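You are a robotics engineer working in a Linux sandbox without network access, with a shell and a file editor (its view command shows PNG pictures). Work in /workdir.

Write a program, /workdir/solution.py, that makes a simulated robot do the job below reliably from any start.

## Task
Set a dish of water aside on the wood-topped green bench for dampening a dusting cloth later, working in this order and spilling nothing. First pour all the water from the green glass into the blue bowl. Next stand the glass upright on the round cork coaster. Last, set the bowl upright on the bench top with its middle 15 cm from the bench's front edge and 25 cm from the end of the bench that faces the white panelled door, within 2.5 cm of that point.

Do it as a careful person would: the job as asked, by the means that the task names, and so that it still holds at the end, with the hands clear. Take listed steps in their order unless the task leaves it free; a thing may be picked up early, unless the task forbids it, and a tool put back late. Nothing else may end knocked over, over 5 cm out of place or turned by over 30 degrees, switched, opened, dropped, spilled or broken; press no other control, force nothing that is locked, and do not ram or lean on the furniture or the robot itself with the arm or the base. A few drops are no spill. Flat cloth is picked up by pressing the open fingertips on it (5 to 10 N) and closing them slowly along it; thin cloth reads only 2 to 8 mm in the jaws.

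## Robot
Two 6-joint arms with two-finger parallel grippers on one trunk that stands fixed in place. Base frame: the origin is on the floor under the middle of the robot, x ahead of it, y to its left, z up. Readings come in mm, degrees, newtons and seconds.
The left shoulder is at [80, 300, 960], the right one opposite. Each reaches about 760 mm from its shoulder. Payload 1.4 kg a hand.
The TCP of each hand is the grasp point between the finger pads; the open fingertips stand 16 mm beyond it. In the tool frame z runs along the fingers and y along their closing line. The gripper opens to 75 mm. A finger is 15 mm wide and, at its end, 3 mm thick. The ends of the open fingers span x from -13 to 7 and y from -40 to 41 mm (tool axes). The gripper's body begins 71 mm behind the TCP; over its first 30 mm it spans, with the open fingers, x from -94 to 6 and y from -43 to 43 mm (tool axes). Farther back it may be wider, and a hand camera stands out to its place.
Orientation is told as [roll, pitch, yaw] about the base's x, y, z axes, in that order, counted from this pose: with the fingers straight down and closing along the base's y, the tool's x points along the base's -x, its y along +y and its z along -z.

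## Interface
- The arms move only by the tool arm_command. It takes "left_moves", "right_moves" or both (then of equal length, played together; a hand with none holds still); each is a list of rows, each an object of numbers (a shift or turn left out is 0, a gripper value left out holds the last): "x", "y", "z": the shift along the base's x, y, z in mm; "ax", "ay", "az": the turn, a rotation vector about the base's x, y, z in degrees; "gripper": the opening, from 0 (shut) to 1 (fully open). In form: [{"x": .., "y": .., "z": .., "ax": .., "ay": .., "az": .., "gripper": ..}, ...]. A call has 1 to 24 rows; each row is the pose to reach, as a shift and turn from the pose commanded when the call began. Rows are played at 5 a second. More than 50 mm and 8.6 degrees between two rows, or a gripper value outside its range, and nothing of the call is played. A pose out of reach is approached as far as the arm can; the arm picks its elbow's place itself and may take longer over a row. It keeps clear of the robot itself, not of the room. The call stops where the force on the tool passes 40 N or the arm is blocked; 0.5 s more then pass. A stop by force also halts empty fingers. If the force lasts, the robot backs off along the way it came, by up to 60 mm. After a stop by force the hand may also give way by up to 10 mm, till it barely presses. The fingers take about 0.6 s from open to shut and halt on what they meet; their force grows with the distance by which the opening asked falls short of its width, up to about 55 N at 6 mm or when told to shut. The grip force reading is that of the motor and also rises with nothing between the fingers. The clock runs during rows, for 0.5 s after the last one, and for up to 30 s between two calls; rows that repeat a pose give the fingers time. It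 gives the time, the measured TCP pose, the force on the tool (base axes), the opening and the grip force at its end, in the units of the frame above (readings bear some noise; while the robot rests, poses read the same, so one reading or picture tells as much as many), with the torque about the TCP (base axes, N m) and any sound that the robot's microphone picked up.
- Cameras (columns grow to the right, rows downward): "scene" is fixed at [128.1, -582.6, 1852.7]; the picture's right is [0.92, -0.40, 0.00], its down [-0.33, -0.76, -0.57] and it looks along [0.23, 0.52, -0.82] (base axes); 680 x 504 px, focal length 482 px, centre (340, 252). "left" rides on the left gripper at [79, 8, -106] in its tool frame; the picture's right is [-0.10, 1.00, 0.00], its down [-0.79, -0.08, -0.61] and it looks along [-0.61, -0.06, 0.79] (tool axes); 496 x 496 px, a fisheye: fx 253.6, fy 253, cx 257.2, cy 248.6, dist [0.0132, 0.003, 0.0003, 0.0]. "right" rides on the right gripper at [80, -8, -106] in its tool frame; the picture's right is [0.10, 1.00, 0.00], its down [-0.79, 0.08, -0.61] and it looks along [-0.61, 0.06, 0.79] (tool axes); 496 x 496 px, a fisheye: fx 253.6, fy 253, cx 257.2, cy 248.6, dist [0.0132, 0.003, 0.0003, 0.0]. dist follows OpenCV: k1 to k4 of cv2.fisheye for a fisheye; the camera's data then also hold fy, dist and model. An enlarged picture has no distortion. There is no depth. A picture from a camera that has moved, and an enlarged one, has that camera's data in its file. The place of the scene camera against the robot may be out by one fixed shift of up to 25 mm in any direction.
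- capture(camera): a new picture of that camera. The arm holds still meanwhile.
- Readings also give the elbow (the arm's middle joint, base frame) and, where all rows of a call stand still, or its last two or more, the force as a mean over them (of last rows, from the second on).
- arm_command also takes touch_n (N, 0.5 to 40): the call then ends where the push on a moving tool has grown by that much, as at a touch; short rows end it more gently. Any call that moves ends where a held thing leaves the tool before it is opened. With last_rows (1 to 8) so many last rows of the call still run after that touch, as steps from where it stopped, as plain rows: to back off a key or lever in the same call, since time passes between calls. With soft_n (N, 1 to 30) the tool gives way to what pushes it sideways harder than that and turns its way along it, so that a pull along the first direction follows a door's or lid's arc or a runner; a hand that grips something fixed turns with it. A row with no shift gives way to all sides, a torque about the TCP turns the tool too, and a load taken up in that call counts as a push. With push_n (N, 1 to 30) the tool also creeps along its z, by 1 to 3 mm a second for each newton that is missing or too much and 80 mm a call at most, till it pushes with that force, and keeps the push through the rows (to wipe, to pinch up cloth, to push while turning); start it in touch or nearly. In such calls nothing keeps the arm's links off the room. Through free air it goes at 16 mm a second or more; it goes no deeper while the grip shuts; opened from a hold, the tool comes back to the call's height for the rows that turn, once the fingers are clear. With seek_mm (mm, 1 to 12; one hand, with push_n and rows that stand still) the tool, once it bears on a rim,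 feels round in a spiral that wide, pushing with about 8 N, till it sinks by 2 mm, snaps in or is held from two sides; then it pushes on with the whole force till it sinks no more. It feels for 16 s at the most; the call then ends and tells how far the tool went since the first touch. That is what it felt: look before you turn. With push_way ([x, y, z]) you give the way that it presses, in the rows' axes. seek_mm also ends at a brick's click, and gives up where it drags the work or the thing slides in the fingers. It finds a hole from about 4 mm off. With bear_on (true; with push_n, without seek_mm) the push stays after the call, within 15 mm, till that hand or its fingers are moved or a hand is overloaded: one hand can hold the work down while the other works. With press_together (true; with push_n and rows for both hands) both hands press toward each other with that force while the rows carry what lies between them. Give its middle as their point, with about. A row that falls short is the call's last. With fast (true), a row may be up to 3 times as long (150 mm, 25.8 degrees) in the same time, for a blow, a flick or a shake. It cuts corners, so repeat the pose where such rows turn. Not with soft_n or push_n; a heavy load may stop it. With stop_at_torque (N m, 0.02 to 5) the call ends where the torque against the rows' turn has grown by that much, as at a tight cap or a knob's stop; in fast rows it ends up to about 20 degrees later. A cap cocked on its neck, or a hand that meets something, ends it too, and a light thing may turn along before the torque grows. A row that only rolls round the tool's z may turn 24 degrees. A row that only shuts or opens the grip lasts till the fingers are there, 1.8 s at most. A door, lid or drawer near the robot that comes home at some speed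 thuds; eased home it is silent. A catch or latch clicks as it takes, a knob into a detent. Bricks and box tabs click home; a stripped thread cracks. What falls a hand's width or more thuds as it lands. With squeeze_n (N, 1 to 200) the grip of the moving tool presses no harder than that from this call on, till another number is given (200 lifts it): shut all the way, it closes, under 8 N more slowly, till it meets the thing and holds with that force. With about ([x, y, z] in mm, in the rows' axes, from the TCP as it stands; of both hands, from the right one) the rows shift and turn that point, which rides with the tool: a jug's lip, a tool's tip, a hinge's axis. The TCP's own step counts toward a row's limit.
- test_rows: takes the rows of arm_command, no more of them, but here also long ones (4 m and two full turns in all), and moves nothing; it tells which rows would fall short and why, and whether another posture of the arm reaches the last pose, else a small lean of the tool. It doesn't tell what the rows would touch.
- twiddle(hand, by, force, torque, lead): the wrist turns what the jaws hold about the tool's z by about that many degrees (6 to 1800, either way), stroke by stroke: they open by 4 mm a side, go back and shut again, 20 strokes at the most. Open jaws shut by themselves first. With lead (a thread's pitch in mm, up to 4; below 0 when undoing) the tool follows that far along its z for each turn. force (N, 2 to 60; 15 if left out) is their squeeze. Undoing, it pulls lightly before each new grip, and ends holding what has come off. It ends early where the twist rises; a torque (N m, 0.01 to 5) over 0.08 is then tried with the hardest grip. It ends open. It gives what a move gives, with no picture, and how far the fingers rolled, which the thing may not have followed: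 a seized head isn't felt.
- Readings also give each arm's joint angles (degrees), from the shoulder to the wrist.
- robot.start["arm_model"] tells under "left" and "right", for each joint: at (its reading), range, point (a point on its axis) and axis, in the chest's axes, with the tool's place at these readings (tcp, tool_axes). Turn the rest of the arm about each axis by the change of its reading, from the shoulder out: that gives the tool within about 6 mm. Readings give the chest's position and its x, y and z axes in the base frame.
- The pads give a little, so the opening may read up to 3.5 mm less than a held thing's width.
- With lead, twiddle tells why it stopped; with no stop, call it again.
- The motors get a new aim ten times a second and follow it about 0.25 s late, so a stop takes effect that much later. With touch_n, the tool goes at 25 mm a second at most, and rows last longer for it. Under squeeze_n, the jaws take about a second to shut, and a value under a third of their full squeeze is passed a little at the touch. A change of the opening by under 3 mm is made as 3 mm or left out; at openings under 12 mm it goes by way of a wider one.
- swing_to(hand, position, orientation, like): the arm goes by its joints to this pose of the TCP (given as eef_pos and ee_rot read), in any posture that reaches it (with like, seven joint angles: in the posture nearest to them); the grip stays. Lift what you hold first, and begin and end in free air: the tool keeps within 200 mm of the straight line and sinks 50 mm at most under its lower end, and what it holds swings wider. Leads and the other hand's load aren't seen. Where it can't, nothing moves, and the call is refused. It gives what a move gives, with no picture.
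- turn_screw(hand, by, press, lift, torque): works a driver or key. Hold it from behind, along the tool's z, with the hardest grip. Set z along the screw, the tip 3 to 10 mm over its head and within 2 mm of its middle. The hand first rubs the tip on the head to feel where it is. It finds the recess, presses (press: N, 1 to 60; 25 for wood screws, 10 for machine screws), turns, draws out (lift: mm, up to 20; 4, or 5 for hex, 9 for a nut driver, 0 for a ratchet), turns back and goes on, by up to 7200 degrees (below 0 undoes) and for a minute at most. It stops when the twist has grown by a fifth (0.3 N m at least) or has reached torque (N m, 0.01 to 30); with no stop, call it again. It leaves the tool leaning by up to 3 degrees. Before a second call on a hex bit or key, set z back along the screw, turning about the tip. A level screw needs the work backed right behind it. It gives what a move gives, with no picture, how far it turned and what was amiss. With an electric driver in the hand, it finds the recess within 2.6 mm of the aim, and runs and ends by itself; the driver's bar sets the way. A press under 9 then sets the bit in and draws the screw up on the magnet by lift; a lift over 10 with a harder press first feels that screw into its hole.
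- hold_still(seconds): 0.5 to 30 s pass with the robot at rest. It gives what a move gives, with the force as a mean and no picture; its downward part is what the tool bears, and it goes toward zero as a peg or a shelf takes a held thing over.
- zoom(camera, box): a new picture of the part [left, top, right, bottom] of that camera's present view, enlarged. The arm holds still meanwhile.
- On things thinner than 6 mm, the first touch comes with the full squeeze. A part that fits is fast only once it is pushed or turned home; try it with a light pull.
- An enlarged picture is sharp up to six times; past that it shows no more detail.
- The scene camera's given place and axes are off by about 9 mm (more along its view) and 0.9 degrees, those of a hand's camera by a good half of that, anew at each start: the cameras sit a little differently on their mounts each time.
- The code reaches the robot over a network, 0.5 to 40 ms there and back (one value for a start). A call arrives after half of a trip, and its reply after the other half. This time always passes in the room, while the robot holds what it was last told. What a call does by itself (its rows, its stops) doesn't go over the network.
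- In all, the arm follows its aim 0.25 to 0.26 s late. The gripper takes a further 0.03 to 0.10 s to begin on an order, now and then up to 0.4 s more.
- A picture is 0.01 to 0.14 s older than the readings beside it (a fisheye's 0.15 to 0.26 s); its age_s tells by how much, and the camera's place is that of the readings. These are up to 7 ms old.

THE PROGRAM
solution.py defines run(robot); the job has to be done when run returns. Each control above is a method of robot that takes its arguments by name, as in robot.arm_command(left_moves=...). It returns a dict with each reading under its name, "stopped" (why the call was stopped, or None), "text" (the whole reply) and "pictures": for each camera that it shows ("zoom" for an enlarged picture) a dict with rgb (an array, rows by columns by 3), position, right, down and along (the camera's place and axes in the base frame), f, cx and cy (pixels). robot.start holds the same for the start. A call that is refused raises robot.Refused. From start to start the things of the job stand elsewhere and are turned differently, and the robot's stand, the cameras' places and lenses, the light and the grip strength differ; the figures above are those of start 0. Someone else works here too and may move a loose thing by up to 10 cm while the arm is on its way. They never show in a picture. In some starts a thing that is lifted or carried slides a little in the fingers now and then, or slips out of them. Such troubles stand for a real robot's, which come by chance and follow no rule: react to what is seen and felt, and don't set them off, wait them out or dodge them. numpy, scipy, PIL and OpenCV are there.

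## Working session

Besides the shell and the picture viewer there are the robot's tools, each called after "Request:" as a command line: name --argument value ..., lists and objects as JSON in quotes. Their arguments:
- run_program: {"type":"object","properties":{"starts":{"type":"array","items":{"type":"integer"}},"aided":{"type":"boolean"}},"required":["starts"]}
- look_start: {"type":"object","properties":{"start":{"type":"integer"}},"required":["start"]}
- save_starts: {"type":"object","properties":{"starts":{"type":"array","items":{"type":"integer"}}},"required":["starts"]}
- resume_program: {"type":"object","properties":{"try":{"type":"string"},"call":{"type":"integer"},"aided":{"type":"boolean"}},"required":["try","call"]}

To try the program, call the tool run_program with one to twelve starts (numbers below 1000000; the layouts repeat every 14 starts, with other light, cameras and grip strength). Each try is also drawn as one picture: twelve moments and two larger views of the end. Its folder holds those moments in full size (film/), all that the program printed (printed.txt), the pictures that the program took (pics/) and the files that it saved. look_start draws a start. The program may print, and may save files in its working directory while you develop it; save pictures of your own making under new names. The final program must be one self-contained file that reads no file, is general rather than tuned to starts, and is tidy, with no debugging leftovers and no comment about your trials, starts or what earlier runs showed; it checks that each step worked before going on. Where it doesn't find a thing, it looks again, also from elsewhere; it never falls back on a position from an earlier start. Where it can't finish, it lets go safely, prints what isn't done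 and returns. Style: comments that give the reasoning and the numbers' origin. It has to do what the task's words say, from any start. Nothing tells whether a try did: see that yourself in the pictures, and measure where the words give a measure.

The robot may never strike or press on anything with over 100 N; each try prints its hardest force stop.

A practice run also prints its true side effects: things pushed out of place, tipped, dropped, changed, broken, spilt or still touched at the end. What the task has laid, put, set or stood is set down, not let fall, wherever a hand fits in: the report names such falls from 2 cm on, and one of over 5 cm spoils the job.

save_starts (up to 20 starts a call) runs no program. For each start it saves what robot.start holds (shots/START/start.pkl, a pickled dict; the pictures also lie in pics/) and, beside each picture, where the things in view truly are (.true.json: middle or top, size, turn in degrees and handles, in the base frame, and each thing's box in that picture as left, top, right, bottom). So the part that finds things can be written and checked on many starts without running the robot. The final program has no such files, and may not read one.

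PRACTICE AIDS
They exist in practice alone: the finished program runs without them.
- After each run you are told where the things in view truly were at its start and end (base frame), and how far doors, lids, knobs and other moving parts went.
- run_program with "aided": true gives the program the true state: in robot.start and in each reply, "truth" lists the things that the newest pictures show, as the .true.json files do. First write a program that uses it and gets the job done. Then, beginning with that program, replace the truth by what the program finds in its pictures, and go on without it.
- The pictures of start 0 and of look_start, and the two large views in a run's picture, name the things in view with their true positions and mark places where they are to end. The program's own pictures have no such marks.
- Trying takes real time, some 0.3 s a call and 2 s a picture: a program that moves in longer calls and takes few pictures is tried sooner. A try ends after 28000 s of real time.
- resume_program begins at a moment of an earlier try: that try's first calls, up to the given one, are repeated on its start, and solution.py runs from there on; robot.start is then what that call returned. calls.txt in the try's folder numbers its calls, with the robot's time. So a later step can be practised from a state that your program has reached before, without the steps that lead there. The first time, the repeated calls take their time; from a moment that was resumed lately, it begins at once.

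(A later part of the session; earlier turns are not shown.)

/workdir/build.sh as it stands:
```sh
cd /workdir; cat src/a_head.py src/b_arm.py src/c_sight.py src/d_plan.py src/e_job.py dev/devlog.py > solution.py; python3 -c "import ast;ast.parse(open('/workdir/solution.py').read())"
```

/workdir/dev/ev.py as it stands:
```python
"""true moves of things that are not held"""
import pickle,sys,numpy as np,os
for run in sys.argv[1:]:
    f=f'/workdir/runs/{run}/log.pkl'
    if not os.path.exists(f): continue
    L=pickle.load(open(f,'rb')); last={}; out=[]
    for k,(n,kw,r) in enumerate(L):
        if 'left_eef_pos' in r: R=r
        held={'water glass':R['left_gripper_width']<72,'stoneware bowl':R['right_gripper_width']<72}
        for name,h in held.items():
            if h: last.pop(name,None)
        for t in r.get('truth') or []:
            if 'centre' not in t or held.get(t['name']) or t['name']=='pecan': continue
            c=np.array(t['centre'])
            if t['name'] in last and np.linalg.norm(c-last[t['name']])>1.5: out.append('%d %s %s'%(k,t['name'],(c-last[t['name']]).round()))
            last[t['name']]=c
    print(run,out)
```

```bash
cd /workdir && cat dev/sim.py | head -150; ls runs | tail -30
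```

```text
"""kinematic mock of the whole job with a thing moved at a random moment: sim.py first last [thing]"""
import pickle,sys,time,os,traceback
for f in ('a_head','b_arm','c_sight','d_plan','e_job'): exec(open(f'/workdir/src/{f}.py').read())
from mock import LAY,setq
from multiprocessing import Pool
np.set_printoptions(precision=0,suppress=True,linewidth=200)
V=os.environ.get('V'); S={}
def log(*a):
    if V: print(*a)
    if a[0] in ('CHANGED','INTERRUPTED'): S['ev'].append(str(a[1])[:40])
    if a[0]=='take': S['ev'].append(a[1][0]+a[2][0]+a[3][4:6])
def describe(job): return ''
class Refused(Exception): pass
def refresh(arm):
    P=Posture(arm.side,arm.q); r=arm.link.readings
    r[arm.name+'_eef_pos']=P.tcp; r[arm.name+'_ee_rot']=Rotation.from_matrix(P.axes@FINGERS_DOWN).as_euler('xyz',degrees=True)
def truth(t):
    if t.name in S['held']:
        arm,f,R=S['held'][t.name]; P=arm.posture(); return P.tcp+P.axes@f,P.axes@R
    return S['pos'][t.name],np.eye(3)
def maybe_move(arm):
    w=S['w']; t=getattr(w,S['which'])
    if S['moved'] is not None or os.environ.get('STILL') or t.name in S['held']: return
    d=norm(arm.posture().tcp-S['pos'][t.name]-60*UP)
    if S['when']=='near' and not(150<d<S['dist'] and not S['job'].planner.blind): return
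    if t is w.coaster and norm(S['pos']['glass']-S['pos']['coaster'])<50: return
    rng=S['rng']
    for _ in range(50):
        p=S['pos'][t.name]+heading(rng.uniform(0,360))*rng.uniform(50,100); b=w.in_bench(p)
        if b[0]<t.radius+10 or to_box(b,PRESS[0])<t.radius+10: continue
        if min(norm(p[:2]-a.posture().shoulder[:2]) for a in w.arms.values())>max(S['reach'],min(norm(S['pos'][t.name][:2]-a.posture().shoulder[:2]) for a in w.arms.values())): continue
        if any(norm((p-truth(o)[0])[:2])<t.radius+o.radius+15 for o in w.things if o is not t): continue
        if any((to_post(m,p,t.radius,t.height)-r).min()<40 for m,r in [a.posture().balls(75) for a in w.arms.values()]): continue
        S['moved']=(S['pos'][t.name][:2].copy(),p[:2].copy(),'poured' if S['job'].poured else 'held' if S['held'] else 'early'); S['pos'][t.name]=p; log('MOVE',t.name,p); return
def play(self,rows,weight=None):
    if weight is not None: self.weight=weight
    w=S['w']
    for q in np.asarray(rows,float):
        assert np.all(np.isfinite(q)),'nan row'
        setq(self,np.clip(q,JOINT_LOW-2,JOINT_HIGH+2)); refresh(self); maybe_move(self)
        m,r=self.posture().balls(75)
        for t in w.things:
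            if t.name in S['held']: continue
            foot=S['pos'][t.name]; g=to_post(m,foot,t.radius,t.height)-r
            gripping=t in (w.glass,w.bowl) and norm(w.foot(t)-foot)<10 and norm(self.posture().tcp-foot-70*UP)<190
            if not gripping and g.min()<0: S['hit'].add(self.name+'>'+t.name)
            for n in S['held']:
                h=getattr(w,n); sk=placed(*truth(h),h.surface(12))
                if to_post(sk,foot,t.radius,t.height).min()<-1 and not t.flat: S['hit'].add(n+'>'+t.name)
        if 'glass' in S['held']:
            f,R=truth(w.glass); tilt=angle_between(R[:,2],UP)
            if tilt>40:
                lip=f+131*R[:,2]-34*unit(UP-R[2,2]*R[:,2])
                if norm((lip-S['pos']['bowl'])[:2])>50 and S['water']: S['hit'].add('spill')
                if tilt>100: S['water']=False
Arm.play=play
def grip(self,width):
    w=S['w']; P=self.posture(); t=min((w.glass,w.bowl),key=lambda t:norm(truth(t)[0]+70*UP-P.tcp))
    if width>0:
        if t.name in S['held']: S['pos'][t.name]=w.ground(truth(t)[0]); del S['held'][t.name]
    elif norm(w.foot(t)-S['pos'][t.name])<8:
        S['held'][t.name]=(self,(S['pos'][t.name]-P.tcp)@P.axes,P.axes.T); width=65 if t is w.glass else 5
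    self.link.readings[self.name+'_gripper_width']=width
Arm.grip=grip
def look(w,*cams):
    S['looks']+=1
    for t in w.things:
        t.missed=False; t.seen=S['rng'].random()<0.9
        if t.seen and not t.holder:
            t.known=True; w.belief.reset(t.name,np.r_[S['pos'][t.name],0,0],STANDING_FOUND)
World.look=look
def one(seed):
    rng=np.random.default_rng(seed); k=seed%14; L=LAY[k]
    while seed>=10000:
        front,end=L[4][0]-287,rng.choice([-680,-630,-580,-530,-480,-430,-380,-330,-280]); U=rng.uniform
        P=np.array([(U(35,230),U(500,900)),(U(60,170),U(340,560)),(U(70,380),U(630,920)),(120,U(740,1020)) if U()<.7 else (U(45,190),870)])+(front,end)
        D=cdist(P,P)+999*np.eye(4); A=cdist(np.vstack([P[:3],(front+150,end+250)]),[(80,300),(80,-300)])
        if D.min()>130 and A[:3,0].max()<740 and A[[1,3],1].max()<680 and to_box(np.c_[P[:3]-(front,end),[0,0,0]],PRESS[0]).min()>48:
            L=[*map(tuple,P.round()),(front+287,end+860)]; break
    class R:
        start=pickle.load(open(f'/workdir/shots/{k}/start.pkl','rb'))
        def hold_still(s,seconds): return {}
    R.Refused=Refused
    init=Job.__init__
    def new(job,robot):
        init(job,robot); w=job.world; S.update(job=job,w=w)
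        w.belief.reset('bench',(L[4][0]-287,L[4][1]-860,0),(1,1,1)); w.front_known=w.end_known=True
        for a in w.arms.values():
            sh=rng.normal(0,(8,4,3)); a.shift=sh; w.belief.mean[w.belief.index[a.name][6:]]=sh
        job.planner.random=rng
    Job.__init__=new
    which=sys.argv[3] if len(sys.argv)>3 else ['glass','bowl','coaster','can'][seed//14%4]
    S.update(rng=rng,pos={n:np.r_[p,900.] for n,p in zip(('glass','bowl','coaster','can'),L)},held={},ev=[],hit=set(),looks=0,water=True,which=which,moved=None,when=rng.choice(['near','near','early']),dist=rng.uniform(200,350),reach=720)
    out=[]; globals()['print']=(lambda *a:out.append(' '.join(map(str,a)))) if not V else __builtins__.print
    t=time.time()
    try: run(R())
    except Exception: out.append(traceback.format_exc()[-400:])
    del globals()['print']; Job.__init__=init
    ok=out and out[0].startswith('Done') and not S['hit']
    return '%s %d L%d %s %s looks %d %.0fs %s %s %s'%('ok  ' if ok else 'FAIL',seed,k,which,S['moved'],S['looks'],time.time()-t,S['ev'][:8],S['hit'] or '','' if ok else [[o.split('; ')[-1] for o in out],np.array(L).tolist()])
if __name__=='__main__':
    seeds=range(int(sys.argv[1]),int(sys.argv[2]))
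    if V: print(one(seeds[0]))
    else:
        for l in Pool(2).imap(one,seeds): print(l.replace('array','').replace('.,',',').replace('.]',']'),flush=True)
020_start10
020_start11
020_start12
020_start13
020_start2
020_start5
020_start6
020_start7
020_start9
023_start1
023_start10
023_start109
023_start11
023_start200
023_start201
023_start202
023_start203
023_start204
023_start205
023_start206
023_start207
024_start109
024_start210
024_start212
024_start214
024_start215
024_start216
024_start217
024_start220
024_start223
```

```bash
cd /workdir && cp -r src tmp/src_bak_ctx_next && sh build.sh && cd dev && OMP_NUM_THREADS=1 timeout 550 python3 sim.py 0 28 | cut -c1-200
```

```text
ok   0 L0 glass (([541,  76]), ([607,  36]), 'early') looks 35 7s ['lg22', 'rb36']  
ok   1 L1 glass (([691,  61]), ([745,  24]), 'early') looks 37 8s ['lg5 ', 'the glass has moved', 'lg5 ', 'rb36']  
ok   2 L2 glass (([377, 123]), ([455, 152]), 'early') looks 34 6s ['lg22', 'rb36']  
ok   3 L3 glass (([466, 451]), ([542, 488]), 'early') looks 40 6s ['lg22', 'rb36']  
ok   4 L4 glass (([678, 111]), ([761, 166]), 'early') looks 40 4s ['lg5 ', 'rb36']  
ok   5 L5 glass (([441, 124]), ([506, 113]), 'early') looks 34 6s ['lg22', 'rb36']  
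ok   6 L6 glass (([443,  70]), ([398,  32]), 'early') looks 35 8s ['lg22', 'the glass has moved', 'lg5 ', 'rb36']  
ok   7 L7 glass (([439, 242]), ([492, 219]), 'early') looks 35 6s ['lg22', 'rb36']  
ok   8 L8 glass (([501, 396]), ([545, 433]), 'early') looks 43 7s ['lg5 ', 'rb36']  
ok   9 L9 glass (([510, 307]), ([590, 339]), 'early') looks 38 9s ['lg22', 'the glass has moved', 'lg22', 'rb36']  
ok   10 L10 glass (([430, 264]), ([484, 293]), 'early') looks 37 6s ['lg10', 'rb36']  
ok   11 L11 glass (([676, 105]), ([707, 146]), 'early') looks 38 6s ['lg5 ', 'the glass has moved', 'lg5 ', 'rb47']  
ok   12 L12 glass (([512, 271]), ([610, 269]), 'early') looks 35 6s ['lg5 ', 'the glass has moved', 'lg5 ', 'rb36']  
ok   13 L13 glass (([388, 299]), ([383, 217]), 'early') looks 38 7s ['lg10', 'rb36']  
ok   14 L0 bowl (([ 403, -113]), ([ 449, -163]), 'early') looks 38 9s ['lg22', 'the bowl has moved', 'lg22', 'rb36']  
ok   15 L1 bowl (([543,  -2]), ([573,  81]), 'early') looks 46 19s ['lg5 ', 'rb36']  
ok   16 L2 bowl (([445, -15]), ([492,  50]), 'early') looks 39 19s ['lg5 ', 'the bowl has moved', 'lg5 ', 'rb36']  
ok   17 L3 bowl (([499,  61]), ([550,  17]), 'early') looks 41 6s ['lg5 ', 'rb36']  
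ok   18 L4 bowl (([ 576, -154]), ([ 628, -183]), 'early') looks 39 4s ['lg5 ', 'rb36']  
ok   19 L5 bowl (([448, -25]), ([489, -87]), 'early') looks 34 9s ['lg10', 'the bowl has moved', 'lg22', 'rb36']  
ok   20 L6 bowl (([ 474, -108]), ([552, -51]), 'early') looks 35 6s ['lg22', 'rb36']  
ok   21 L7 bowl (([ 446, -119]), ([ 440, -191]), 'held') looks 37 6s ['lg10', 'the bowl has moved', 'rb36']  
ok   22 L8 bowl (([480,  46]), ([488, -19]), 'early') looks 39 6s ['lg5 ', 'rb36']  
ok   23 L9 bowl (([454, 151]), ([527,  89]), 'early') looks 34 8s ['lg22', 'the bowl has moved', 'lg22', 'rb36']  
ok   24 L10 bowl (([496, 111]), ([526, 195]), 'early') looks 41 8s ['lg10', 'the bowl has moved', 'lg5 ', 'rb36']  
ok   25 L11 bowl (([ 540, -113]), ([ 574, -153]), 'held') looks 38 5s ['lg5 ', 'the bowl has moved', 'rb36']  
ok   26 L12 bowl (([613, -19]), ([637,  42]), 'early') looks 46 22s ['lg5 ', 'rb36']  
ok   27 L13 bowl (([483,  55]), ([500,   7]), 'held') looks 37 7s ['lg10', 'the bowl has moved', 'rb36']  
```

Request:
run_program --starts '[109,212,13,1,224,225,226,227,228,229,230,231]' --aided true

```text
start 109: the program ran to its end; ended at 255 s after 166 calls; force stops 0; side effects: none; picture: runs/025_start109/film.png
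truly, at the start (base frame, mm): water glass middle [676.0, 105.0, 965.0], turned -14.0 degrees; stoneware bowl middle [540.0, -113.0, 931.0], turned 93.0 degrees; cork coaster middle [808.0, 206.0, 903.0], turned 40.0 degrees; utility bench top top [767.0, 380.0, 900.0], turned -90.0 degrees; empty can middle [600.0, 307.0, 961.0], turned -110.0 degrees; utility bench nut cupboard door middle [489.0, 379.0, 475.0], turned to 0.0 degrees (shut 0.0, open 100.0); utility bench cleaning cupboard door middle [489.0, -180.0, 475.0], turned to 0.0 degrees (shut 0.0, open 100.0)
truly, at the end (base frame, mm): water glass middle [808.0, 205.0, 971.0], turned -49.0 degrees; stoneware bowl middle [630.0, -226.0, 931.0], turned 60.0 degrees; cork coaster middle [809.0, 206.0, 903.0], turned 40.0 degrees; utility bench top top [767.0, 380.0, 900.0], turned -90.0 degrees; empty can middle [600.0, 307.0, 961.0], turned -110.0 degrees
truly, parts that move: utility bench nut cupboard door turns from 0 (shut) to 100 (open) degrees: 0 at the start, 0 to 0 on the way, 0 at the end; utility bench cleaning cupboard door turns from 0 (shut) to 100 (open) degrees: 0 at the start, 0 to 0 on the way, 0 at the end; can press ram slides from -1 (shut) to 107 (open) mm: -0 at the start, -0 to -0 on the way, -0 at the end; can press lever turns from 0 (shut) to 80 (open) degrees: -0 at the start, -0 to -0 on the way, -0 at the end
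54 INTERRUPTED the glass has slid too far in the fingers
123 placed glass [-0.  -1.1  0. ]
166 placed bowl [4.  0.8 0. ]
Done: the water is in the bowl, the glass on the coaster and the bowl at its place.
cpu 64 pictures 82

start 212: the program ran to its end; ended at 193 s after 125 calls; force stops 0; side effects: none; picture: runs/025_start212/film.png
truly, at the start (base frame, mm): water glass middle [377.0, 123.0, 965.0], turned -107.0 degrees; stoneware bowl middle [445.0, -15.0, 931.0], turned 158.0 degrees; cork coaster middle [614.0, 307.0, 903.0], turned 180.0 degrees; utility bench top top [617.0, 430.0, 900.0], turned -90.0 degrees; empty can middle [450.0, 330.0, 961.0], turned -110.0 degrees
truly, at the end (base frame, mm): water glass middle [616.0, 307.0, 971.0], turned -37.0 degrees; stoneware bowl middle [479.0, -179.0, 931.0], turned 137.0 degrees; cork coaster middle [614.0, 307.0, 903.0], turned 179.0 degrees; utility bench top top [617.0, 430.0, 900.0], turned -90.0 degrees; empty can middle [450.0, 330.0, 961.0], turned -110.0 degrees; can press ram middle [724.0, 600.0, 957.0], slid to -0.0 (shut -1.0, open 107.0)
truly, parts that move: can press ram slides from -1 (shut) to 107 (open) mm: -0 at the start, -0 to -0 on the way, -0 at the end; can press lever turns from 0 (shut) to 80 (open) degrees: -0 at the start, -0 to -0 on the way, -0 at the end
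53 CHANGED the glass has slid in the fingers
79 placed glass [ 2.3 -0.9  0. ]
125 placed bowl [ 1.3 -0.2  0. ]
Done: the water is in the bowl, the glass on the coaster and the bowl at its place.
cpu 57 pictures 65

start 13: the program ran to its end; ended at 211 s after 135 calls; force stops 0; side effects: none; picture: runs/025_start13/film.png
truly, at the start (base frame, mm): water glass middle [388.0, 299.0, 965.0], turned 165.0 degrees; stoneware bowl middle [483.0, 55.0, 931.0], turned 102.0 degrees; cork coaster middle [630.0, 332.0, 903.0], turned 109.0 degrees; utility bench top top [617.0, 380.0, 900.0], turned -90.0 degrees; empty can middle [450.0, 530.0, 961.0], turned -110.0 degrees; pecan middle [431.0, 765.0, 913.0], turned -99.0 degrees; pecan middle [468.0, 761.0, 913.0], turned -90.0 degrees; pecan middle [506.0, 763.0, 913.0], turned -95.0 degrees; pecan middle [431.0, 822.0, 913.0], turned -92.0 degrees; pecan middle [473.0, 821.0, 913.0], turned -82.0 degrees
truly, at the end (base frame, mm): water glass middle [635.0, 331.0, 971.0], turned 165.0 degrees; stoneware bowl middle [480.0, -227.0, 931.0], turned 69.0 degrees; cork coaster middle [630.0, 332.0, 903.0], turned 109.0 degrees; utility bench top top [617.0, 380.0, 900.0], turned -90.0 degrees; empty can middle [450.0, 530.0, 961.0], turned -110.0 degrees
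truly, parts that move: can press ram slides from -1 (shut) to 107 (open) mm: -0 at the start, -0 to -0 on the way, -0 at the end; can press lever turns from 0 (shut) to 80 (open) degrees: -0 at the start, -0 to -0 on the way, -0 at the end
84 placed glass [ 5.3 -1.5  0. ]
135 placed bowl [1.7 1.5 0. ]
Done: the water is in the bowl, the glass on the coaster and the bowl at its place.
cpu 58 pictures 67

start 1: the program ran to its end; ended at 219 s after 137 calls; force stops 0; side effects: none; picture: runs/025_start1/film.png
truly, at the start (base frame, mm): water glass middle [691.0, 61.0, 965.0], turned -132.0 degrees; stoneware bowl middle [543.0, -2.0, 931.0], turned 98.0 degrees; cork coaster middle [559.0, 257.0, 903.0], turned -109.0 degrees; utility bench top top [767.0, 380.0, 900.0], turned -90.0 degrees; empty can middle [542.0, 390.0, 961.0], turned -110.0 degrees; utility bench nut cupboard door middle [489.0, 379.0, 475.0], turned to 0.0 degrees (shut 0.0, open 100.0); utility bench cleaning cupboard door middle [489.0, -180.0, 475.0], turned to 0.0 degrees (shut 0.0, open 100.0)
truly, at the end (base frame, mm): water glass middle [561.0, 256.0, 971.0], turned -102.0 degrees; stoneware bowl middle [631.0, -230.0, 931.0], turned 55.0 degrees; cork coaster middle [559.0, 257.0, 903.0], turned -109.0 degrees; utility bench top top [767.0, 380.0, 900.0], turned -90.0 degrees; empty can middle [542.0, 390.0, 961.0], turned -110.0 degrees
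truly, parts that move: utility bench nut cupboard door turns from 0 (shut) to 100 (open) degrees: 0 at the start, 0 to 0 on the way, 0 at the end; utility bench cleaning cupboard door turns from 0 (shut) to 100 (open) degrees: 0 at the start, 0 to 0 on the way, 0 at the end; can press ram slides from -1 (shut) to 107 (open) mm: -0 at the start, -0 to -0 on the way, -0 at the end
79 placed glass [ 2.2 -0.8  0. ]
137 placed bowl [ 2.6 -0.8  0. ]
Done: the water is in the bowl, the glass on the coaster and the bowl at its place.
cpu 54 pictures 67

start 224: the program ran to its end; ended at 197 s after 129 calls; force stops 0; side effects: none; picture: runs/025_start224/film.png
truly, at the start (base frame, mm): water glass middle [541.0, 76.0, 965.0], turned -130.0 degrees; stoneware bowl middle [403.0, -113.0, 931.0], turned -110.0 degrees; cork coaster middle [613.0, 265.0, 903.0], turned 46.0 degrees; utility bench top top [617.0, 380.0, 900.0], turned -90.0 degrees; empty can middle [450.0, 311.0, 961.0], turned -110.0 degrees
truly, at the end (base frame, mm): water glass middle [616.0, 265.0, 971.0], turned -79.0 degrees; stoneware bowl middle [479.0, -229.0, 931.0], turned -130.0 degrees; cork coaster middle [613.0, 265.0, 903.0], turned 46.0 degrees; utility bench top top [617.0, 380.0, 900.0], turned -90.0 degrees; empty can middle [450.0, 311.0, 961.0], turned -110.0 degrees
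truly, parts that move: can press ram slides from -1 (shut) to 107 (open) mm: -0 at the start, -0 to -0 on the way, -0 at the end; can press lever turns from 0 (shut) to 80 (open) degrees: -0 at the start, -0 to -0 on the way, -0 at the end
86 placed glass [ 3.3 -1.   0. ]
129 placed bowl [ 2.1 -0.2  0. ]
Done: the water is in the bowl, the glass on the coaster and the bowl at its place.
cpu 54 pictures 63

start 225: the program ran to its end; ended at 202 s after 128 calls; force stops 0; side effects: none; picture: runs/025_start225/film.png
truly, at the start (base frame, mm): water glass middle [691.0, 61.0, 965.0], turned -132.0 degrees; stoneware bowl middle [543.0, -2.0, 931.0], turned 98.0 degrees; cork coaster middle [559.0, 257.0, 903.0], turned -109.0 degrees; utility bench top top [767.0, 380.0, 900.0], turned -90.0 degrees; empty can middle [542.0, 390.0, 961.0], turned -110.0 degrees; utility bench nut cupboard door middle [489.0, 379.0, 475.0], turned to 0.0 degrees (shut 0.0, open 100.0); utility bench cleaning cupboard door middle [489.0, -180.0, 475.0], turned to 0.0 degrees (shut 0.0, open 100.0)
truly, at the end (base frame, mm): water glass middle [559.0, 259.0, 971.0], turned -101.0 degrees; stoneware bowl middle [630.0, -228.0, 931.0], turned 56.0 degrees; cork coaster middle [559.0, 257.0, 903.0], turned -109.0 degrees; utility bench top top [767.0, 380.0, 900.0], turned -90.0 degrees; empty can middle [542.0, 390.0, 961.0], turned -110.0 degrees
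truly, parts that move: utility bench nut cupboard door turns from 0 (shut) to 100 (open) degrees: 0 at the start, 0 to 0 on the way, 0 at the end; utility bench cleaning cupboard door turns from 0 (shut) to 100 (open) degrees: 0 at the start, 0 to 0 on the way, 0 at the end; can press ram slides from -1 (shut) to 107 (open) mm: -0 at the start, -0 to -0 on the way, -0 at the end
76 placed glass [-0.  2.  0.]
128 placed bowl [3.2 0.1 0. ]
Done: the water is in the bowl, the glass on the coaster and the bowl at its place.
cpu 53 pictures 65

start 226: the program ran to its end; ended at 200 s after 127 calls; force stops 0; side effects: none; picture: runs/025_start226/film.png
truly, at the start (base frame, mm): water glass middle [377.0, 123.0, 965.0], turned -107.0 degrees; stoneware bowl middle [445.0, -15.0, 931.0], turned 158.0 degrees; cork coaster middle [614.0, 307.0, 903.0], turned 180.0 degrees; utility bench top top [617.0, 430.0, 900.0], turned -90.0 degrees; empty can middle [450.0, 330.0, 961.0], turned -110.0 degrees
truly, at the end (base frame, mm): water glass middle [621.0, 307.0, 971.0], turned -29.0 degrees; stoneware bowl middle [478.0, -177.0, 931.0], turned 136.0 degrees; cork coaster middle [614.0, 307.0, 903.0], turned 179.0 degrees; utility bench top top [617.0, 430.0, 900.0], turned -90.0 degrees; empty can middle [450.0, 330.0, 961.0], turned -110.0 degrees
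truly, parts that move: can press ram slides from -1 (shut) to 107 (open) mm: -0 at the start, -0 to -0 on the way, -0 at the end; can press lever turns from 0 (shut) to 80 (open) degrees: -0 at the start, -0 to -0 on the way, -0 at the end
77 placed glass [ 6.6 -0.7  0. ]
127 placed bowl [-0.   1.2  0. ]
Done: the water is in the bowl, the glass on the coaster and the bowl at its place.
cpu 53 pictures 63

start 227: the program ran to its end; ended at 275 s after 191 calls; force stops 1, the hardest at 40 N; side effects: none; picture: runs/025_start227/film.png
truly, at the start (base frame, mm): water glass middle [466.0, 451.0, 965.0], turned -56.0 degrees; stoneware bowl middle [499.0, 61.0, 931.0], turned 59.0 degrees; cork coaster middle [749.0, 375.0, 903.0], turned 114.0 degrees; utility bench top top [667.0, 430.0, 900.0], turned -90.0 degrees; empty can middle [500.0, 575.0, 961.0], turned -110.0 degrees; pecan middle [481.0, 815.0, 913.0], turned -99.0 degrees; pecan middle [518.0, 811.0, 913.0], turned -90.0 degrees; pecan middle [481.0, 872.0, 913.0], turned -92.0 degrees; pecan middle [556.0, 813.0, 913.0], turned -95.0 degrees; pecan middle [523.0, 871.0, 913.0], turned -82.0 degrees; pecan middle [585.0, 815.0, 913.0], turned -94.0 degrees; pecan tray middle [540.0, 870.0, 909.0], turned -90.0 degrees; pecan middle [487.0, 924.0, 913.0], turned -90.0 degrees; pecan middle [556.0, 872.0, 913.0], turned -99.0 degrees; pecan middle [520.0, 922.0, 913.0], turned -95.0 degrees; pecan middle [583.0, 868.0, 913.0], turned -90.0 degrees
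truly, at the end (base frame, mm): water glass middle [779.0, 400.0, 971.0], turned -70.0 degrees; stoneware bowl middle [527.0, -176.0, 931.0], turned 27.0 degrees; cork coaster middle [777.0, 402.0, 903.0], turned 112.0 degrees; utility bench top top [667.0, 430.0, 900.0], turned -90.0 degrees; can press ram middle [774.0, 600.0, 957.0], slid to -0.0 (shut -1.0, open 107.0); empty can middle [500.0, 575.0, 961.0], turned -110.0 degrees; can press lever middle [870.0, 600.0, 1246.0], turned to -0.0 degrees (shut 0.0, open 80.0)
truly, parts that move: can press ram slides from -1 (shut) to 107 (open) mm: -0 at the start, -0 to -0 on the way, -0 at the end; can press lever turns from 0 (shut) to 80 (open) degrees: -0 at the start, -0 to -0 on the way, -0 at the end
64 CHANGED the glass has slid in the fingers
98 CHANGED the glass has slid in the fingers
101 INTERRUPTED the glass has slid too far in the fingers
134 INTERRUPTED the arm fell short
137 STOP stopped in row 9 (left hand): the force on the tool passed its limit at 40 N (the readings are from after the stop); the commanded pose is now the measured one
137 INTERRUPTED stopped in row 9 (left hand): the force on the tool passed its limit at 40 N (the readings are from after the stop); the commanded pose is now the measured one
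191 placed bowl [-0.9  0.9  0. ]
Done: the water is in the bowl, the glass on the coaster and the bowl at its place.
cpu 79 pictures 94

start 228: the program ran to its end; ended at 237 s after 156 calls; force stops 0; side effects: none; picture: runs/025_start228/film.png
truly, at the start (base frame, mm): water glass middle [678.0, 111.0, 965.0], turned 96.0 degrees; stoneware bowl middle [576.0, -154.0, 931.0], turned -163.0 degrees; cork coaster middle [814.0, 300.0, 903.0], turned 35.0 degrees; utility bench top top [767.0, 280.0, 900.0], turned -90.0 degrees; empty can middle [600.0, 340.0, 961.0], turned -110.0 degrees; pecan middle [581.0, 665.0, 913.0], turned -99.0 degrees; pecan middle [618.0, 661.0, 913.0], turned -90.0 degrees; utility bench cleaning cupboard door middle [489.0, -280.0, 475.0], turned to 0.0 degrees (shut 0.0, open 100.0); utility bench nut cupboard door middle [489.0, 279.0, 475.0], turned to 0.0 degrees (shut 0.0, open 100.0); pecan middle [656.0, 663.0, 913.0], turned -95.0 degrees
truly, at the end (base frame, mm): water glass middle [805.0, 300.0, 971.0], turned 137.0 degrees; stoneware bowl middle [629.0, -328.0, 931.0], turned 176.0 degrees; cork coaster middle [814.0, 300.0, 903.0], turned 35.0 degrees; utility bench top top [767.0, 280.0, 900.0], turned -90.0 degrees; empty can middle [600.0, 340.0, 961.0], turned -110.0 degrees; can press ram middle [874.0, 450.0, 957.0], slid to -0.0 (shut -1.0, open 107.0); can press lever middle [970.0, 450.0, 1246.0], turned to -0.0 degrees (shut 0.0, open 80.0); pecan middle [656.0, 663.0, 913.0], turned -95.0 degrees
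truly, parts that move: utility bench cleaning cupboard door turns from 0 (shut) to 100 (open) degrees: 0 at the start, 0 to 0 on the way, 0 at the end; utility bench nut cupboard door turns from 0 (shut) to 100 (open) degrees: 0 at the start, 0 to 0 on the way, 0 at the end; can press ram slides from -1 (shut) to 107 (open) mm: -0 at the start, -0 to -0 on the way, -0 at the end; can press lever turns from 0 (shut) to 80 (open) degrees: -0 at the start, -0 to -0 on the way, -0 at the end
108 placed glass [-7.3 -0.   0. ]
156 placed bowl [ 1.3 -0.1  0. ]
Done: the water is in the bowl, the glass on the coaster and the bowl at its place.
cpu 58 pictures 73

start 229: the program ran to its end; ended at 189 s after 124 calls; force stops 0; side effects: none; picture: runs/025_start229/film.png
truly, at the start (base frame, mm): water glass middle [441.0, 124.0, 965.0], turned 122.0 degrees; stoneware bowl middle [448.0, -25.0, 931.0], turned -8.0 degrees; cork coaster middle [596.0, 338.0, 903.0], turned 148.0 degrees; utility bench top top [617.0, 380.0, 900.0], turned -90.0 degrees; empty can middle [377.0, 390.0, 961.0], turned -110.0 degrees
truly, at the end (base frame, mm): water glass middle [598.0, 338.0, 971.0], turned -178.0 degrees; stoneware bowl middle [478.0, -229.0, 931.0], turned -29.0 degrees; cork coaster middle [596.0, 338.0, 903.0], turned 148.0 degrees; utility bench top top [617.0, 380.0, 900.0], turned -90.0 degrees; empty can middle [377.0, 390.0, 961.0], turned -110.0 degrees; can press ram middle [724.0, 550.0, 957.0], slid to -0.0 (shut -1.0, open 107.0); can press lever middle [820.0, 550.0, 1246.0], turned to -0.0 degrees (shut 0.0, open 80.0)
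truly, parts that move: can press ram slides from -1 (shut) to 107 (open) mm: -0 at the start, -0 to -0 on the way, -0 at the end; can press lever turns from 0 (shut) to 80 (open) degrees: -0 at the start, -0 to -0 on the way, -0 at the end
77 placed glass [ 2.8 -0.4  0. ]
124 placed bowl [ 1.1 -0.7  0. ]
Done: the water is in the bowl, the glass on the coaster and the bowl at its place.
cpu 51 pictures 63

start 230: the program ran to its end; ended at 187 s after 125 calls; force stops 0; side effects: none; picture: runs/025_start230/film.png
truly, at the start (base frame, mm): water glass middle [443.0, 70.0, 965.0], turned 89.0 degrees; stoneware bowl middle [474.0, -108.0, 931.0], turned -42.0 degrees; cork coaster middle [579.0, 219.0, 903.0], turned 41.0 degrees; utility bench top top [617.0, 380.0, 900.0], turned -90.0 degrees; empty can middle [388.0, 390.0, 961.0], turned -110.0 degrees
truly, at the end (base frame, mm): water glass middle [581.0, 219.0, 971.0], turned 100.0 degrees; stoneware bowl middle [480.0, -227.0, 931.0], turned -61.0 degrees; cork coaster middle [579.0, 219.0, 903.0], turned 41.0 degrees; utility bench top top [617.0, 380.0, 900.0], turned -90.0 degrees; empty can middle [388.0, 390.0, 961.0], turned -110.0 degrees
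truly, parts that move: can press ram slides from -1 (shut) to 107 (open) mm: -0 at the start, -0 to -0 on the way, -0 at the end
82 placed glass [ 2.3 -1.9  0. ]
125 placed bowl [2.8 1.2 0. ]
Done: the water is in the bowl, the glass on the coaster and the bowl at its place.
cpu 49 pictures 61

start 231: the program ran to its end; ended at 179 s after 116 calls; force stops 0; side effects: none; picture: runs/025_start231/film.png
truly, at the start (base frame, mm): water glass middle [439.0, 242.0, 965.0], turned 105.0 degrees; stoneware bowl middle [446.0, -119.0, 931.0], turned 142.0 degrees; cork coaster middle [611.0, 170.0, 903.0], turned 161.0 degrees; utility bench top top [617.0, 380.0, 900.0], turned -90.0 degrees; empty can middle [450.0, 444.0, 961.0], turned -110.0 degrees
truly, at the end (base frame, mm): water glass middle [617.0, 166.0, 971.0], turned 85.0 degrees; stoneware bowl middle [477.0, -226.0, 931.0], turned 126.0 degrees; cork coaster middle [611.0, 170.0, 903.0], turned 160.0 degrees; utility bench top top [617.0, 380.0, 900.0], turned -90.0 degrees; empty can middle [450.0, 444.0, 961.0], turned -110.0 degrees; can press ram middle [724.0, 550.0, 957.0], slid to -0.0 (shut -1.0, open 107.0)
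truly, parts that move: can press ram slides from -1 (shut) to 107 (open) mm: -0 at the start, -0 to -0 on the way, -0 at the end
78 placed glass [ 6.3 -4.2  0. ]
116 placed bowl [-0.6  1.2  0. ]
Done: the water is in the bowl, the glass on the coaster and the bowl at its place.
cpu 52 pictures 61
```

```bash
cd /workdir && awk '$1>=36 && $1<=150' runs/025_start227/log.txt | cut -c1-230; cd dev; python3 ev.py 025_start227 | head -20
```

```text
37 look ('scene', 'left')  gla+[-9.1 -6.7 -0. ] bow+[-9.1 -3.8 -0. ] can+[-8.3 -6. -0. ] coa+[-8.1 -3. -0. ]
38 go left miss 3.0 -> 3.0 w 0.00 width 75.0
40 look ('scene', 'left')  gla+[-9.1 -6.7 -0. ] bow+[-9.1 -3.8 0. ] can+[-8.4 -5.9 -0. ] coa+[-8.1 -3.1 0. ]
41 go left miss 1.1 -> 1.1 w 0.00 width 75.0
43 go left miss 2.7 -> 2.0 w 0.00 width 75.0
44 look ('left',)  gla+[-9. -6.9 -0. ] bow-[-9.3 -4.  0. ] can-[-8.2 -6.1 -0. ] coa-[-8. -3.5 -0. ]
45 go left miss 0.8 -> 0.8 w 0.00 width 75.0
46 go left miss 1.7 -> 1.7 w 0.00 width 75.0
47 look ('left',)  gla+[-9. -6.7 -0. ] bow-[-9.1 -3.8 -0. ] can-[-8.2 -5.9 -0. ] coa-[-7.9 -3.2 -0. ]
48 shut 64.6
50 lift miss 6.3 -> 1.9 w 3.11 64.6
52 look ('left', 'scene')  gla+[-9.9 -7.5 0.4] H(h 95.6 dip 8.4 z 23.4 tilt 1.3) bow+[-9.1 -3.8 -0. ] can+[-8.2 -5.8 -0. ] coa+[-8. -3.2 0. ]
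52 pour -95.0 -50.0 20.0 1
53 go left miss 4.1 -> 4.1 w 3.11 width 66.2
55 look ('scene', 'left')  gla+[-14.3 -11.7 28.3] H(h 94.1 dip 9.6 z 29.3 tilt 2.1) bow+[-9.2 -3.8 -0. ] can+[-8.3 -5.7 -0. ] coa+[-8.1 -3.2 0. ]
56 go left miss 4.0 -> 4.0 w 3.11 width 66.1
58 look ('scene', 'left')  gla+[-14.5 -10.5 28.8] H(h 93.9 dip 11.6 z 30.0 tilt 4.2) bow+[-9.2 -3.8 -0. ] can+[-8.3 -5.7 0. ] coa+[-8.2 -3.2 0. ]
59 go left miss 4.1 -> 4.1 w 3.11 width 66.1
61 look ('scene', 'left')  gla+[-13.7 -10.1 28.9] H(h 93.9 dip 13.3 z 30.2 tilt 5.7) bow+[-9.3 -3.8 -0. ] can+[-8.4 -5.6 0. ] coa+[-8.3 -3.2 0. ]
62 go left miss 5.3 -> 5.3 w 3.11 width 66.2
64 look ('scene', 'left')  gla+[-14. -11.2 29. ] H(h 94.5 dip 14.7 z 31.5 tilt 7.2) bow+[-9.5 -3.8 -0. ] can+[-8.4 -5.7 -0. ] coa+[-8.4 -3.5 0. ]
64 CHANGED the glass has slid in the fingers
64 pour -95.0 -50.0 20.0 1
68 go left miss 10.3 -> 9.2 w 0.10 width 66.2
70 look ('scene', 'left')  gla+[-12.7 -11.8 29.3] H(h 94.2 dip 15.5 z 31.4 tilt 2.7) bow+[-9.6 -3.7 -0. ] can+[-8.5 -5.7 0. ] coa+[-8.6 -3.5 0.1]
75 look ('scene', 'left')  gla+[-13.2 -19.5 24.8] H(h 95.7 dip 17.8 z 41.6 tilt 28.4) bow+[-10.2 -3.9 -0. ] can+[-8.4 -6.1 -0. ] coa+[-8.9 -4.2 0.1]
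76 72 2.05421649011323  gla+[-14.2 -31.  11.3] H(h 95.7 dip 17.8 z 113.6 tilt 71.4) bow+[-10.2 -3.9 -0. ] can+[-8.4 -6.1 -0. ] coa+[-8.9 -4.2 0.1]
77 112 13.382598726624906  gla+[-17.8 -31.6 -2.5] H(h 95.7 dip 17.8 z 180.3 tilt 109.6) bow+[-10.2 -3.9 -0. ] can+[-8.4 -6.1 -0. ] coa+[-8.9 -4.2 0.1]
81 poured 112.77514607272047 [  5.8  17.7 109.9] w 2.878368613170713  gla+[-14.3 -31.8 -5.3] H(h 94.3 dip 17.0 z 191.9 tilt 112.8) bow+[-10.6 -4.1 -0. ] can+[-8.2 -6.4 -0. ] coa+[-8.9 -4.8 0.1]
86 upright w 0.1
88 look ('scene', 'left')  gla+[-14.7 -3.4 27.4] H(h 94.4 dip 17.1 z 29.6 tilt 3.5) bow+[-10.7 -4.1 -0. ] can+[-8.3 -6.4 0. ] coa+[-9.1 -4.8 0.1]
88 stand glass spin 0.0 [-0. -0. -1.] [0. 0. 0.] 1
90 go left miss 9.9 -> 1.6 w 0.26 width 65.9
92 look ('scene', 'left')  gla+[-14.5 -1.  27.2] H(h 95.9 dip 15.5 z 27.2 tilt 1.8) bow+[-10.7 -4.1 -0. ] can+[-8.3 -6.3 -0. ] coa+[-9.1 -4.8 0.1]
93 go left miss 2.1 -> 2.1 w 0.26 width 65.9
95 look ('scene', 'left')  gla+[-16.8  0.4 26.5] H(h 97.1 dip 14.5 z 26.6 tilt 2.8) bow+[-10.7 -4.  0. ] can+[-8.5 -6.4 -0. ] coa+[-9.3 -4.8 0.1]
96 go left miss 3.3 -> 3.3 w 0.26 width 65.9
98 look ('scene', 'left')  gla+[-18.2 -1.9 25.2] H(h 99.0 dip 12.8 z 25.4 tilt 4.3) bow+[-10.7 -3.9 -0. ] can+[-8.7 -6.4 -0. ] coa+[-10.5 -5.7  0.1]
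98 CHANGED the glass has slid in the fingers
98 stand glass spin 0.0 [-0. -0. -1.] [0. 0. 0.] 1
99 go left miss 1.8 -> 1.8 w 0.26 width 65.9
101 look ('scene', 'left')  gla+[-12.  -3.5 -1.4] H(h 124.7 dip 17.8 z -0.2 tilt 4.7) bow+[-10.7 -3.9  0. ] can+[-8.8 -6.4 -0. ] coa+[-10.  -4.5  0. ]
101 INTERRUPTED the glass has slid too far in the fingers
104 go left miss 5.8 -> 5.8 w 0.26 width 65.9
105 down [ 5.1  3.7 -1. ] 65.9
108 go left miss 6.0 -> 6.0 w 0.00 width 75.0
111 recovered  gla+[-9. -6.6 -0. ] bow+[-10.8 -3.8 -0. ] can+[-9. -6.4 -0. ] coa+[-9.6 -5. -0.2]
111 take left glass dip 22 spin 0 [-0. -0. -1.] 1
112 go left miss 5.3 -> 5.3 w 0.00 width 75.0
114 look ('scene', 'left')  gla+[-9. -6.6 -0. ] bow+[-10.8 -3.9  0. ] can+[-9. -6.3 -0. ] coa+[-9.6 -4.9 -0.3]
116 go left miss 3.0 -> 1.2 w 0.00 width 75.0
118 go left miss 2.1 -> 1.4 w 0.00 width 75.0
119 look ('left',)  gla+[-9. -6.6 -0. ] bow-[-10.8 -3.9  0. ] can-[-9. -6.3 -0. ] coa-[-9.6 -4.9 -0.3]
122 go left miss 2.9 -> 0.9 w 0.00 width 75.0
123 go left miss 0.9 -> 0.9 w 0.00 width 75.0
124 look ('left',)  gla+[-9. -6.6 -0. ] bow-[-10.8 -3.8  0. ] can-[-9. -6.3 -0. ] coa-[-9.6 -4.9 -0.3]
125 shut 63.7
127 lift miss 4.2 -> 2.8 w 2.62 63.7
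129 look ('left', 'scene')  gla+[-8.5 -6.6 1. ] H(h 79.4 dip 22.0 z 18.0 tilt 0.4) bow+[-10.8 -3.8 -0. ] can+[-9. -6.2 -0. ] coa+[-9.6 -4.9 -0.2]
129 stand glass spin 10.0 [-0. -0. -1.] [0. 0. 0.] 1
131 go left miss 10.7 -> 0.5 w 2.53 width 63.7
133 look ('scene', 'left')  gla+[-10.1 -4.4  1.7] H(h 79.2 dip 21.3 z 21.7 tilt 0.6) bow+[-10.8 -3.8  0. ] can+[-9.1 -6.2 0. ] coa+[-9.6 -4.8 -0.2]
134 INTERRUPTED the arm fell short
137 STOP stopped in row 9 (left hand): the force on the tool passed its limit at 40 N (the readings are from after the stop); the commanded pose is now the measured one
137 INTERRUPTED stopped in row 9 (left hand): the force on the tool passed its limit at 40 N (the readings are from after the stop); the commanded pose is now the measured one
141 down [1.4 0.9 0.3] 63.0
145 go left miss 10.6 -> 4.2 w 0.00 width 75.0
148 recovered  gla+[-4.8 -5.7 -0.5] bow+[-7.2 -3. -0. ] can+[-5.6 -5.1 0. ] coa+[-2.1 -2.9 -0.4]
148 take right bowl dip 36 spin 60 [-0. -0. -1.] 1
149 go right miss 1.9 -> 1.9 w 0.00 width 75.0
025_start227 ['99 cork coaster [22. 22.  0.]', '105 cork coaster [3. 2. 0.]', '137 cork coaster [2. 0. 0.]']
```

View /workdir/runs/025_start227/film.png

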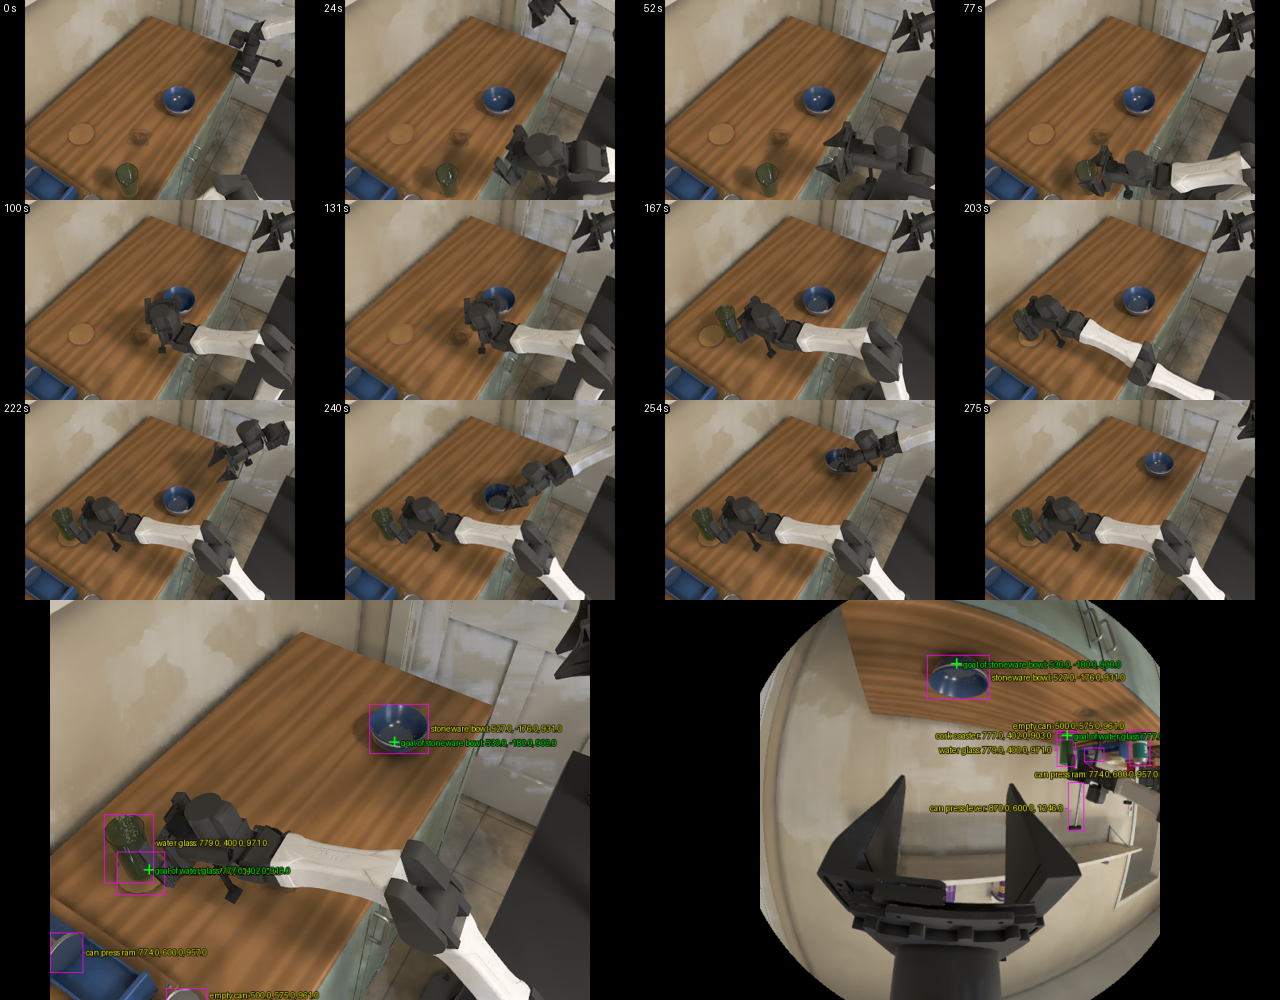

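```bash
cd /workdir/dev && cat hb.py | head -60; cat tr.py; python3 tr.py 025_start227 glass | head -80
```

```text
"""held-thing errors against the truth (relative to the standing things)"""
from rp import *
from multiprocessing import Pool
H={'glass':65,'bowl':31,'can':61,'coaster':3}
def one(run):
    out=[]; E=[]
    def each(k,w,T,view,pic):
        for t in w.things:
            if t.holder and t.holder.name==view.camera:
                err=lambda t:(lambda f,ax:f+ax[:,2]*H[t.name]-T[NAMES[t.name]]['centre'])(*w.frame(t))
                e=err(t)-np.median([err(o) for o in w.things if not o.holder and NAMES[o.name] in T],0); E.append(norm(e))
                g=Grip(t.holder,t,*w.own_pose(t))
                if norm(e)>6 or w.tried[2]-w.tried[3]>.1 or t in w.stats[1] or os.environ.get('V'): out.append('  %d %s err %s sup %.2f %s h %.1f dip %.1f w %.1f'%(k,t.name,e,w.stats[0].get(t,-1),'MOVED' if t in w.stats[1] else '',-g.foot@g.rest[:,2],g.dip,t.holder.width)+' tried %s %d %.2f %.2f'%w.tried)
    t0=time.time(); replay(run,each); return ['%s med %.1f max %.1f %.0fs'%(run,np.median(E),max(E),time.time()-t0)]+out
if __name__=='__main__':
    for o in Pool(2).map(one,sys.argv[1:]): print('\n'.join(o))
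import pickle,sys
for f in ('a_head','b_arm'): exec(open(f'/workdir/src/{f}.py').read())
np.set_printoptions(precision=1,suppress=True,linewidth=200)
L=pickle.load(open(f'../runs/{sys.argv[1]}/log.pkl','rb')); key=sys.argv[2]; h='left' if key=='glass' else 'right'; last=None
for k,(n,kw,r) in enumerate(L):
    if 'left_eef_pos' in r: R=r
    if R[h+'_gripper_width']>72: continue
    for t in r.get('truth') or []:
        if key in t['name']:
            A=Rotation.from_euler('xyz',R[h+'_ee_rot'],degrees=True).as_matrix()@FINGERS_DOWN
            s=(R['time_s'],)
            if s!=last: print(k,R['time_s'],'in tool',(np.array(t['centre'])-R[h+'_eef_pos'])@A,'tilt',t.get('tilt'),'z',t.get('foot_top_z'),'dip %.1f'%np.degrees(np.arcsin(-A[2,2])),'w',R[h+'_gripper_width'],R[h+'_gripper_force'])
            last=s
48 72.2 in tool [47.9 -6.4 11.2] tilt 0 z [900.0, 1030.0] dip 6.5 w 64.6 53.1
49 74.7 in tool [49.8 -6.  11. ] tilt 1 z [926.0, 1057.0] dip 5.8 w 64.6 52.8
50 75.8 in tool [48.9 -6.3 11.3] tilt 0 z [922.0, 1053.0] dip 6.1 w 64.6 52.4
53 80.8 in tool [74.7 -2.7 17.6] tilt 2 z [899.0, 1033.0] dip 4.1 w 66.2 53.1
56 84.8 in tool [73.4 -2.  16.9] tilt 3 z [899.0, 1034.0] dip 4.5 w 66.1 52.8
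59 88.9 in tool [72.1 -0.4 14.2] tilt 3 z [899.0, 1034.0] dip 5.1 w 66.1 52.7
62 92.8 in tool [70.4 -0.4 10.9] tilt 3 z [900.0, 1035.0] dip 5.6 w 66.2 52.7
65 97.1 in tool [70.  -3.  12.8] tilt 6 z [898.0, 1037.0] dip 11.6 w 66.2 52.8
66 98.2 in tool [69.1 -2.8 13.2] tilt 6 z [898.0, 1037.0] dip 11.4 w 66.2 52.8
67 99.4 in tool [69.1 -2.6 13.4] tilt 6 z [898.0, 1037.0] dip 11.5 w 66.2 53.2
68 100.5 in tool [69.  -2.9 13.7] tilt 6 z [898.0, 1037.0] dip 11.3 w 66.2 52.6
71 105.6 in tool [68.7 -8.  21.7] tilt 31 z [889.0, 1049.0] dip 33.9 w 65.9 52.8
72 106.7 in tool [70.1 -7.4 21.8] tilt 32 z [890.0, 1050.0] dip 33.3 w 65.9 53.2
73 107.8 in tool [69.5 -7.8 21.1] tilt 31 z [894.0, 1053.0] dip 32.6 w 65.9 53.0
76 113.7 in tool [65.9 -9.3 29.3] tilt 74 z [961.0, 1086.0] dip 44.0 w 65.9 52.9
77 117.9 in tool [56.7 -7.4 38.6] tilt 109 z [996.0, 1126.0] dip 31.1 w 65.9 52.8
78 119.0 in tool [55.9 -7.1 39. ] tilt 112 z [1005.0, 1139.0] dip 28.7 w 65.9 53.2
79 122.5 in tool [55.9 -7.2 39.1] tilt 112 z [1005.0, 1139.0] dip 28.6 w 65.9 52.8
82 127.9 in tool [ 65.7 -11.8  29.7] tilt 53 z [916.0, 1068.0] dip 42.7 w 65.9 53.4
83 130.8 in tool [66.6 -3.3 21.9] tilt 4 z [899.0, 1034.0] dip 12.9 w 65.9 53.1
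84 131.9 in tool [66.4 -3.7 20.9] tilt 4 z [899.0, 1034.0] dip 12.4 w 65.9 52.9
85 133.0 in tool [66.1 -3.2 20.6] tilt 4 z [899.0, 1034.0] dip 12.2 w 65.9 53.0
86 134.1 in tool [66.  -2.6 20.4] tilt 4 z [899.0, 1034.0] dip 12.3 w 65.9 53.0
89 139.3 in tool [65.8 -5.3 23.5] tilt 1 z [900.0, 1031.0] dip 15.0 w 65.9 52.7
90 140.4 in tool [66.3 -6.  23.7] tilt 0 z [900.0, 1030.0] dip 15.0 w 65.9 53.3
93 145.2 in tool [67.1 -5.8 26.2] tilt 1 z [900.0, 1031.0] dip 14.5 w 65.9 52.7
96 149.9 in tool [68.8 -6.5 26.5] tilt 0 z [900.0, 1031.0] dip 13.8 w 65.9 53.2
99 154.4 in tool [70.  -6.4 24.3] tilt 2 z [899.0, 1032.0] dip 9.7 w 65.9 52.6
104 159.8 in tool [70.5 -2.9 23.9] tilt 3 z [899.0, 1033.0] dip 13.8 w 65.9 53.2
105 162.3 in tool [69.5 -4.3 23.6] tilt 1 z [899.0, 1032.0] dip 12.1 w 65.9 52.8
106 163.4 in tool [70.4 -4.6 23.4] tilt 1 z [899.0, 1032.0] dip 11.9 w 65.9 53.2
125 185.1 in tool [27.9 -0.9 11.6] tilt 0 z [900.0, 1030.0] dip 18.1 w 63.7 53.1
126 187.6 in tool [30.2 -1.4 11.7] tilt 0 z [915.0, 1046.0] dip 18.4 w 63.7 53.1
127 188.9 in tool [29.7 -1.4 11.5] tilt 1 z [917.0, 1047.0] dip 18.6 w 63.7 52.5
130 193.1 in tool [28.8 -2.6 11.7] tilt 1 z [930.0, 1061.0] dip 17.3 w 63.7 53.0
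131 194.2 in tool [29.4 -3.8 12.6] tilt 0 z [920.0, 1051.0] dip 17.9 w 63.7 53.1
134 198.3 in tool [94.3 -5.6  8.8] tilt 1 z [906.0, 1037.0] dip 11.8 w 63.7 52.6
137 203.2 in tool [36.6 -3.2 -0.5] tilt 0 z [906.0, 1036.0] dip 14.6 w 63.0 50.0
140 205.8 in tool [36.2 -3.4 -0.9] tilt 0 z [906.0, 1036.0] dip 14.8 w 63.0 49.9
141 208.3 in tool [33.2 -3.3  2.8] tilt 1 z [906.0, 1037.0] dip 14.1 w 63.0 50.5
142 209.4 in tool [34.2 -2.7  1.8] tilt 0 z [906.0, 1036.0] dip 14.5 w 63.0 50.4
```

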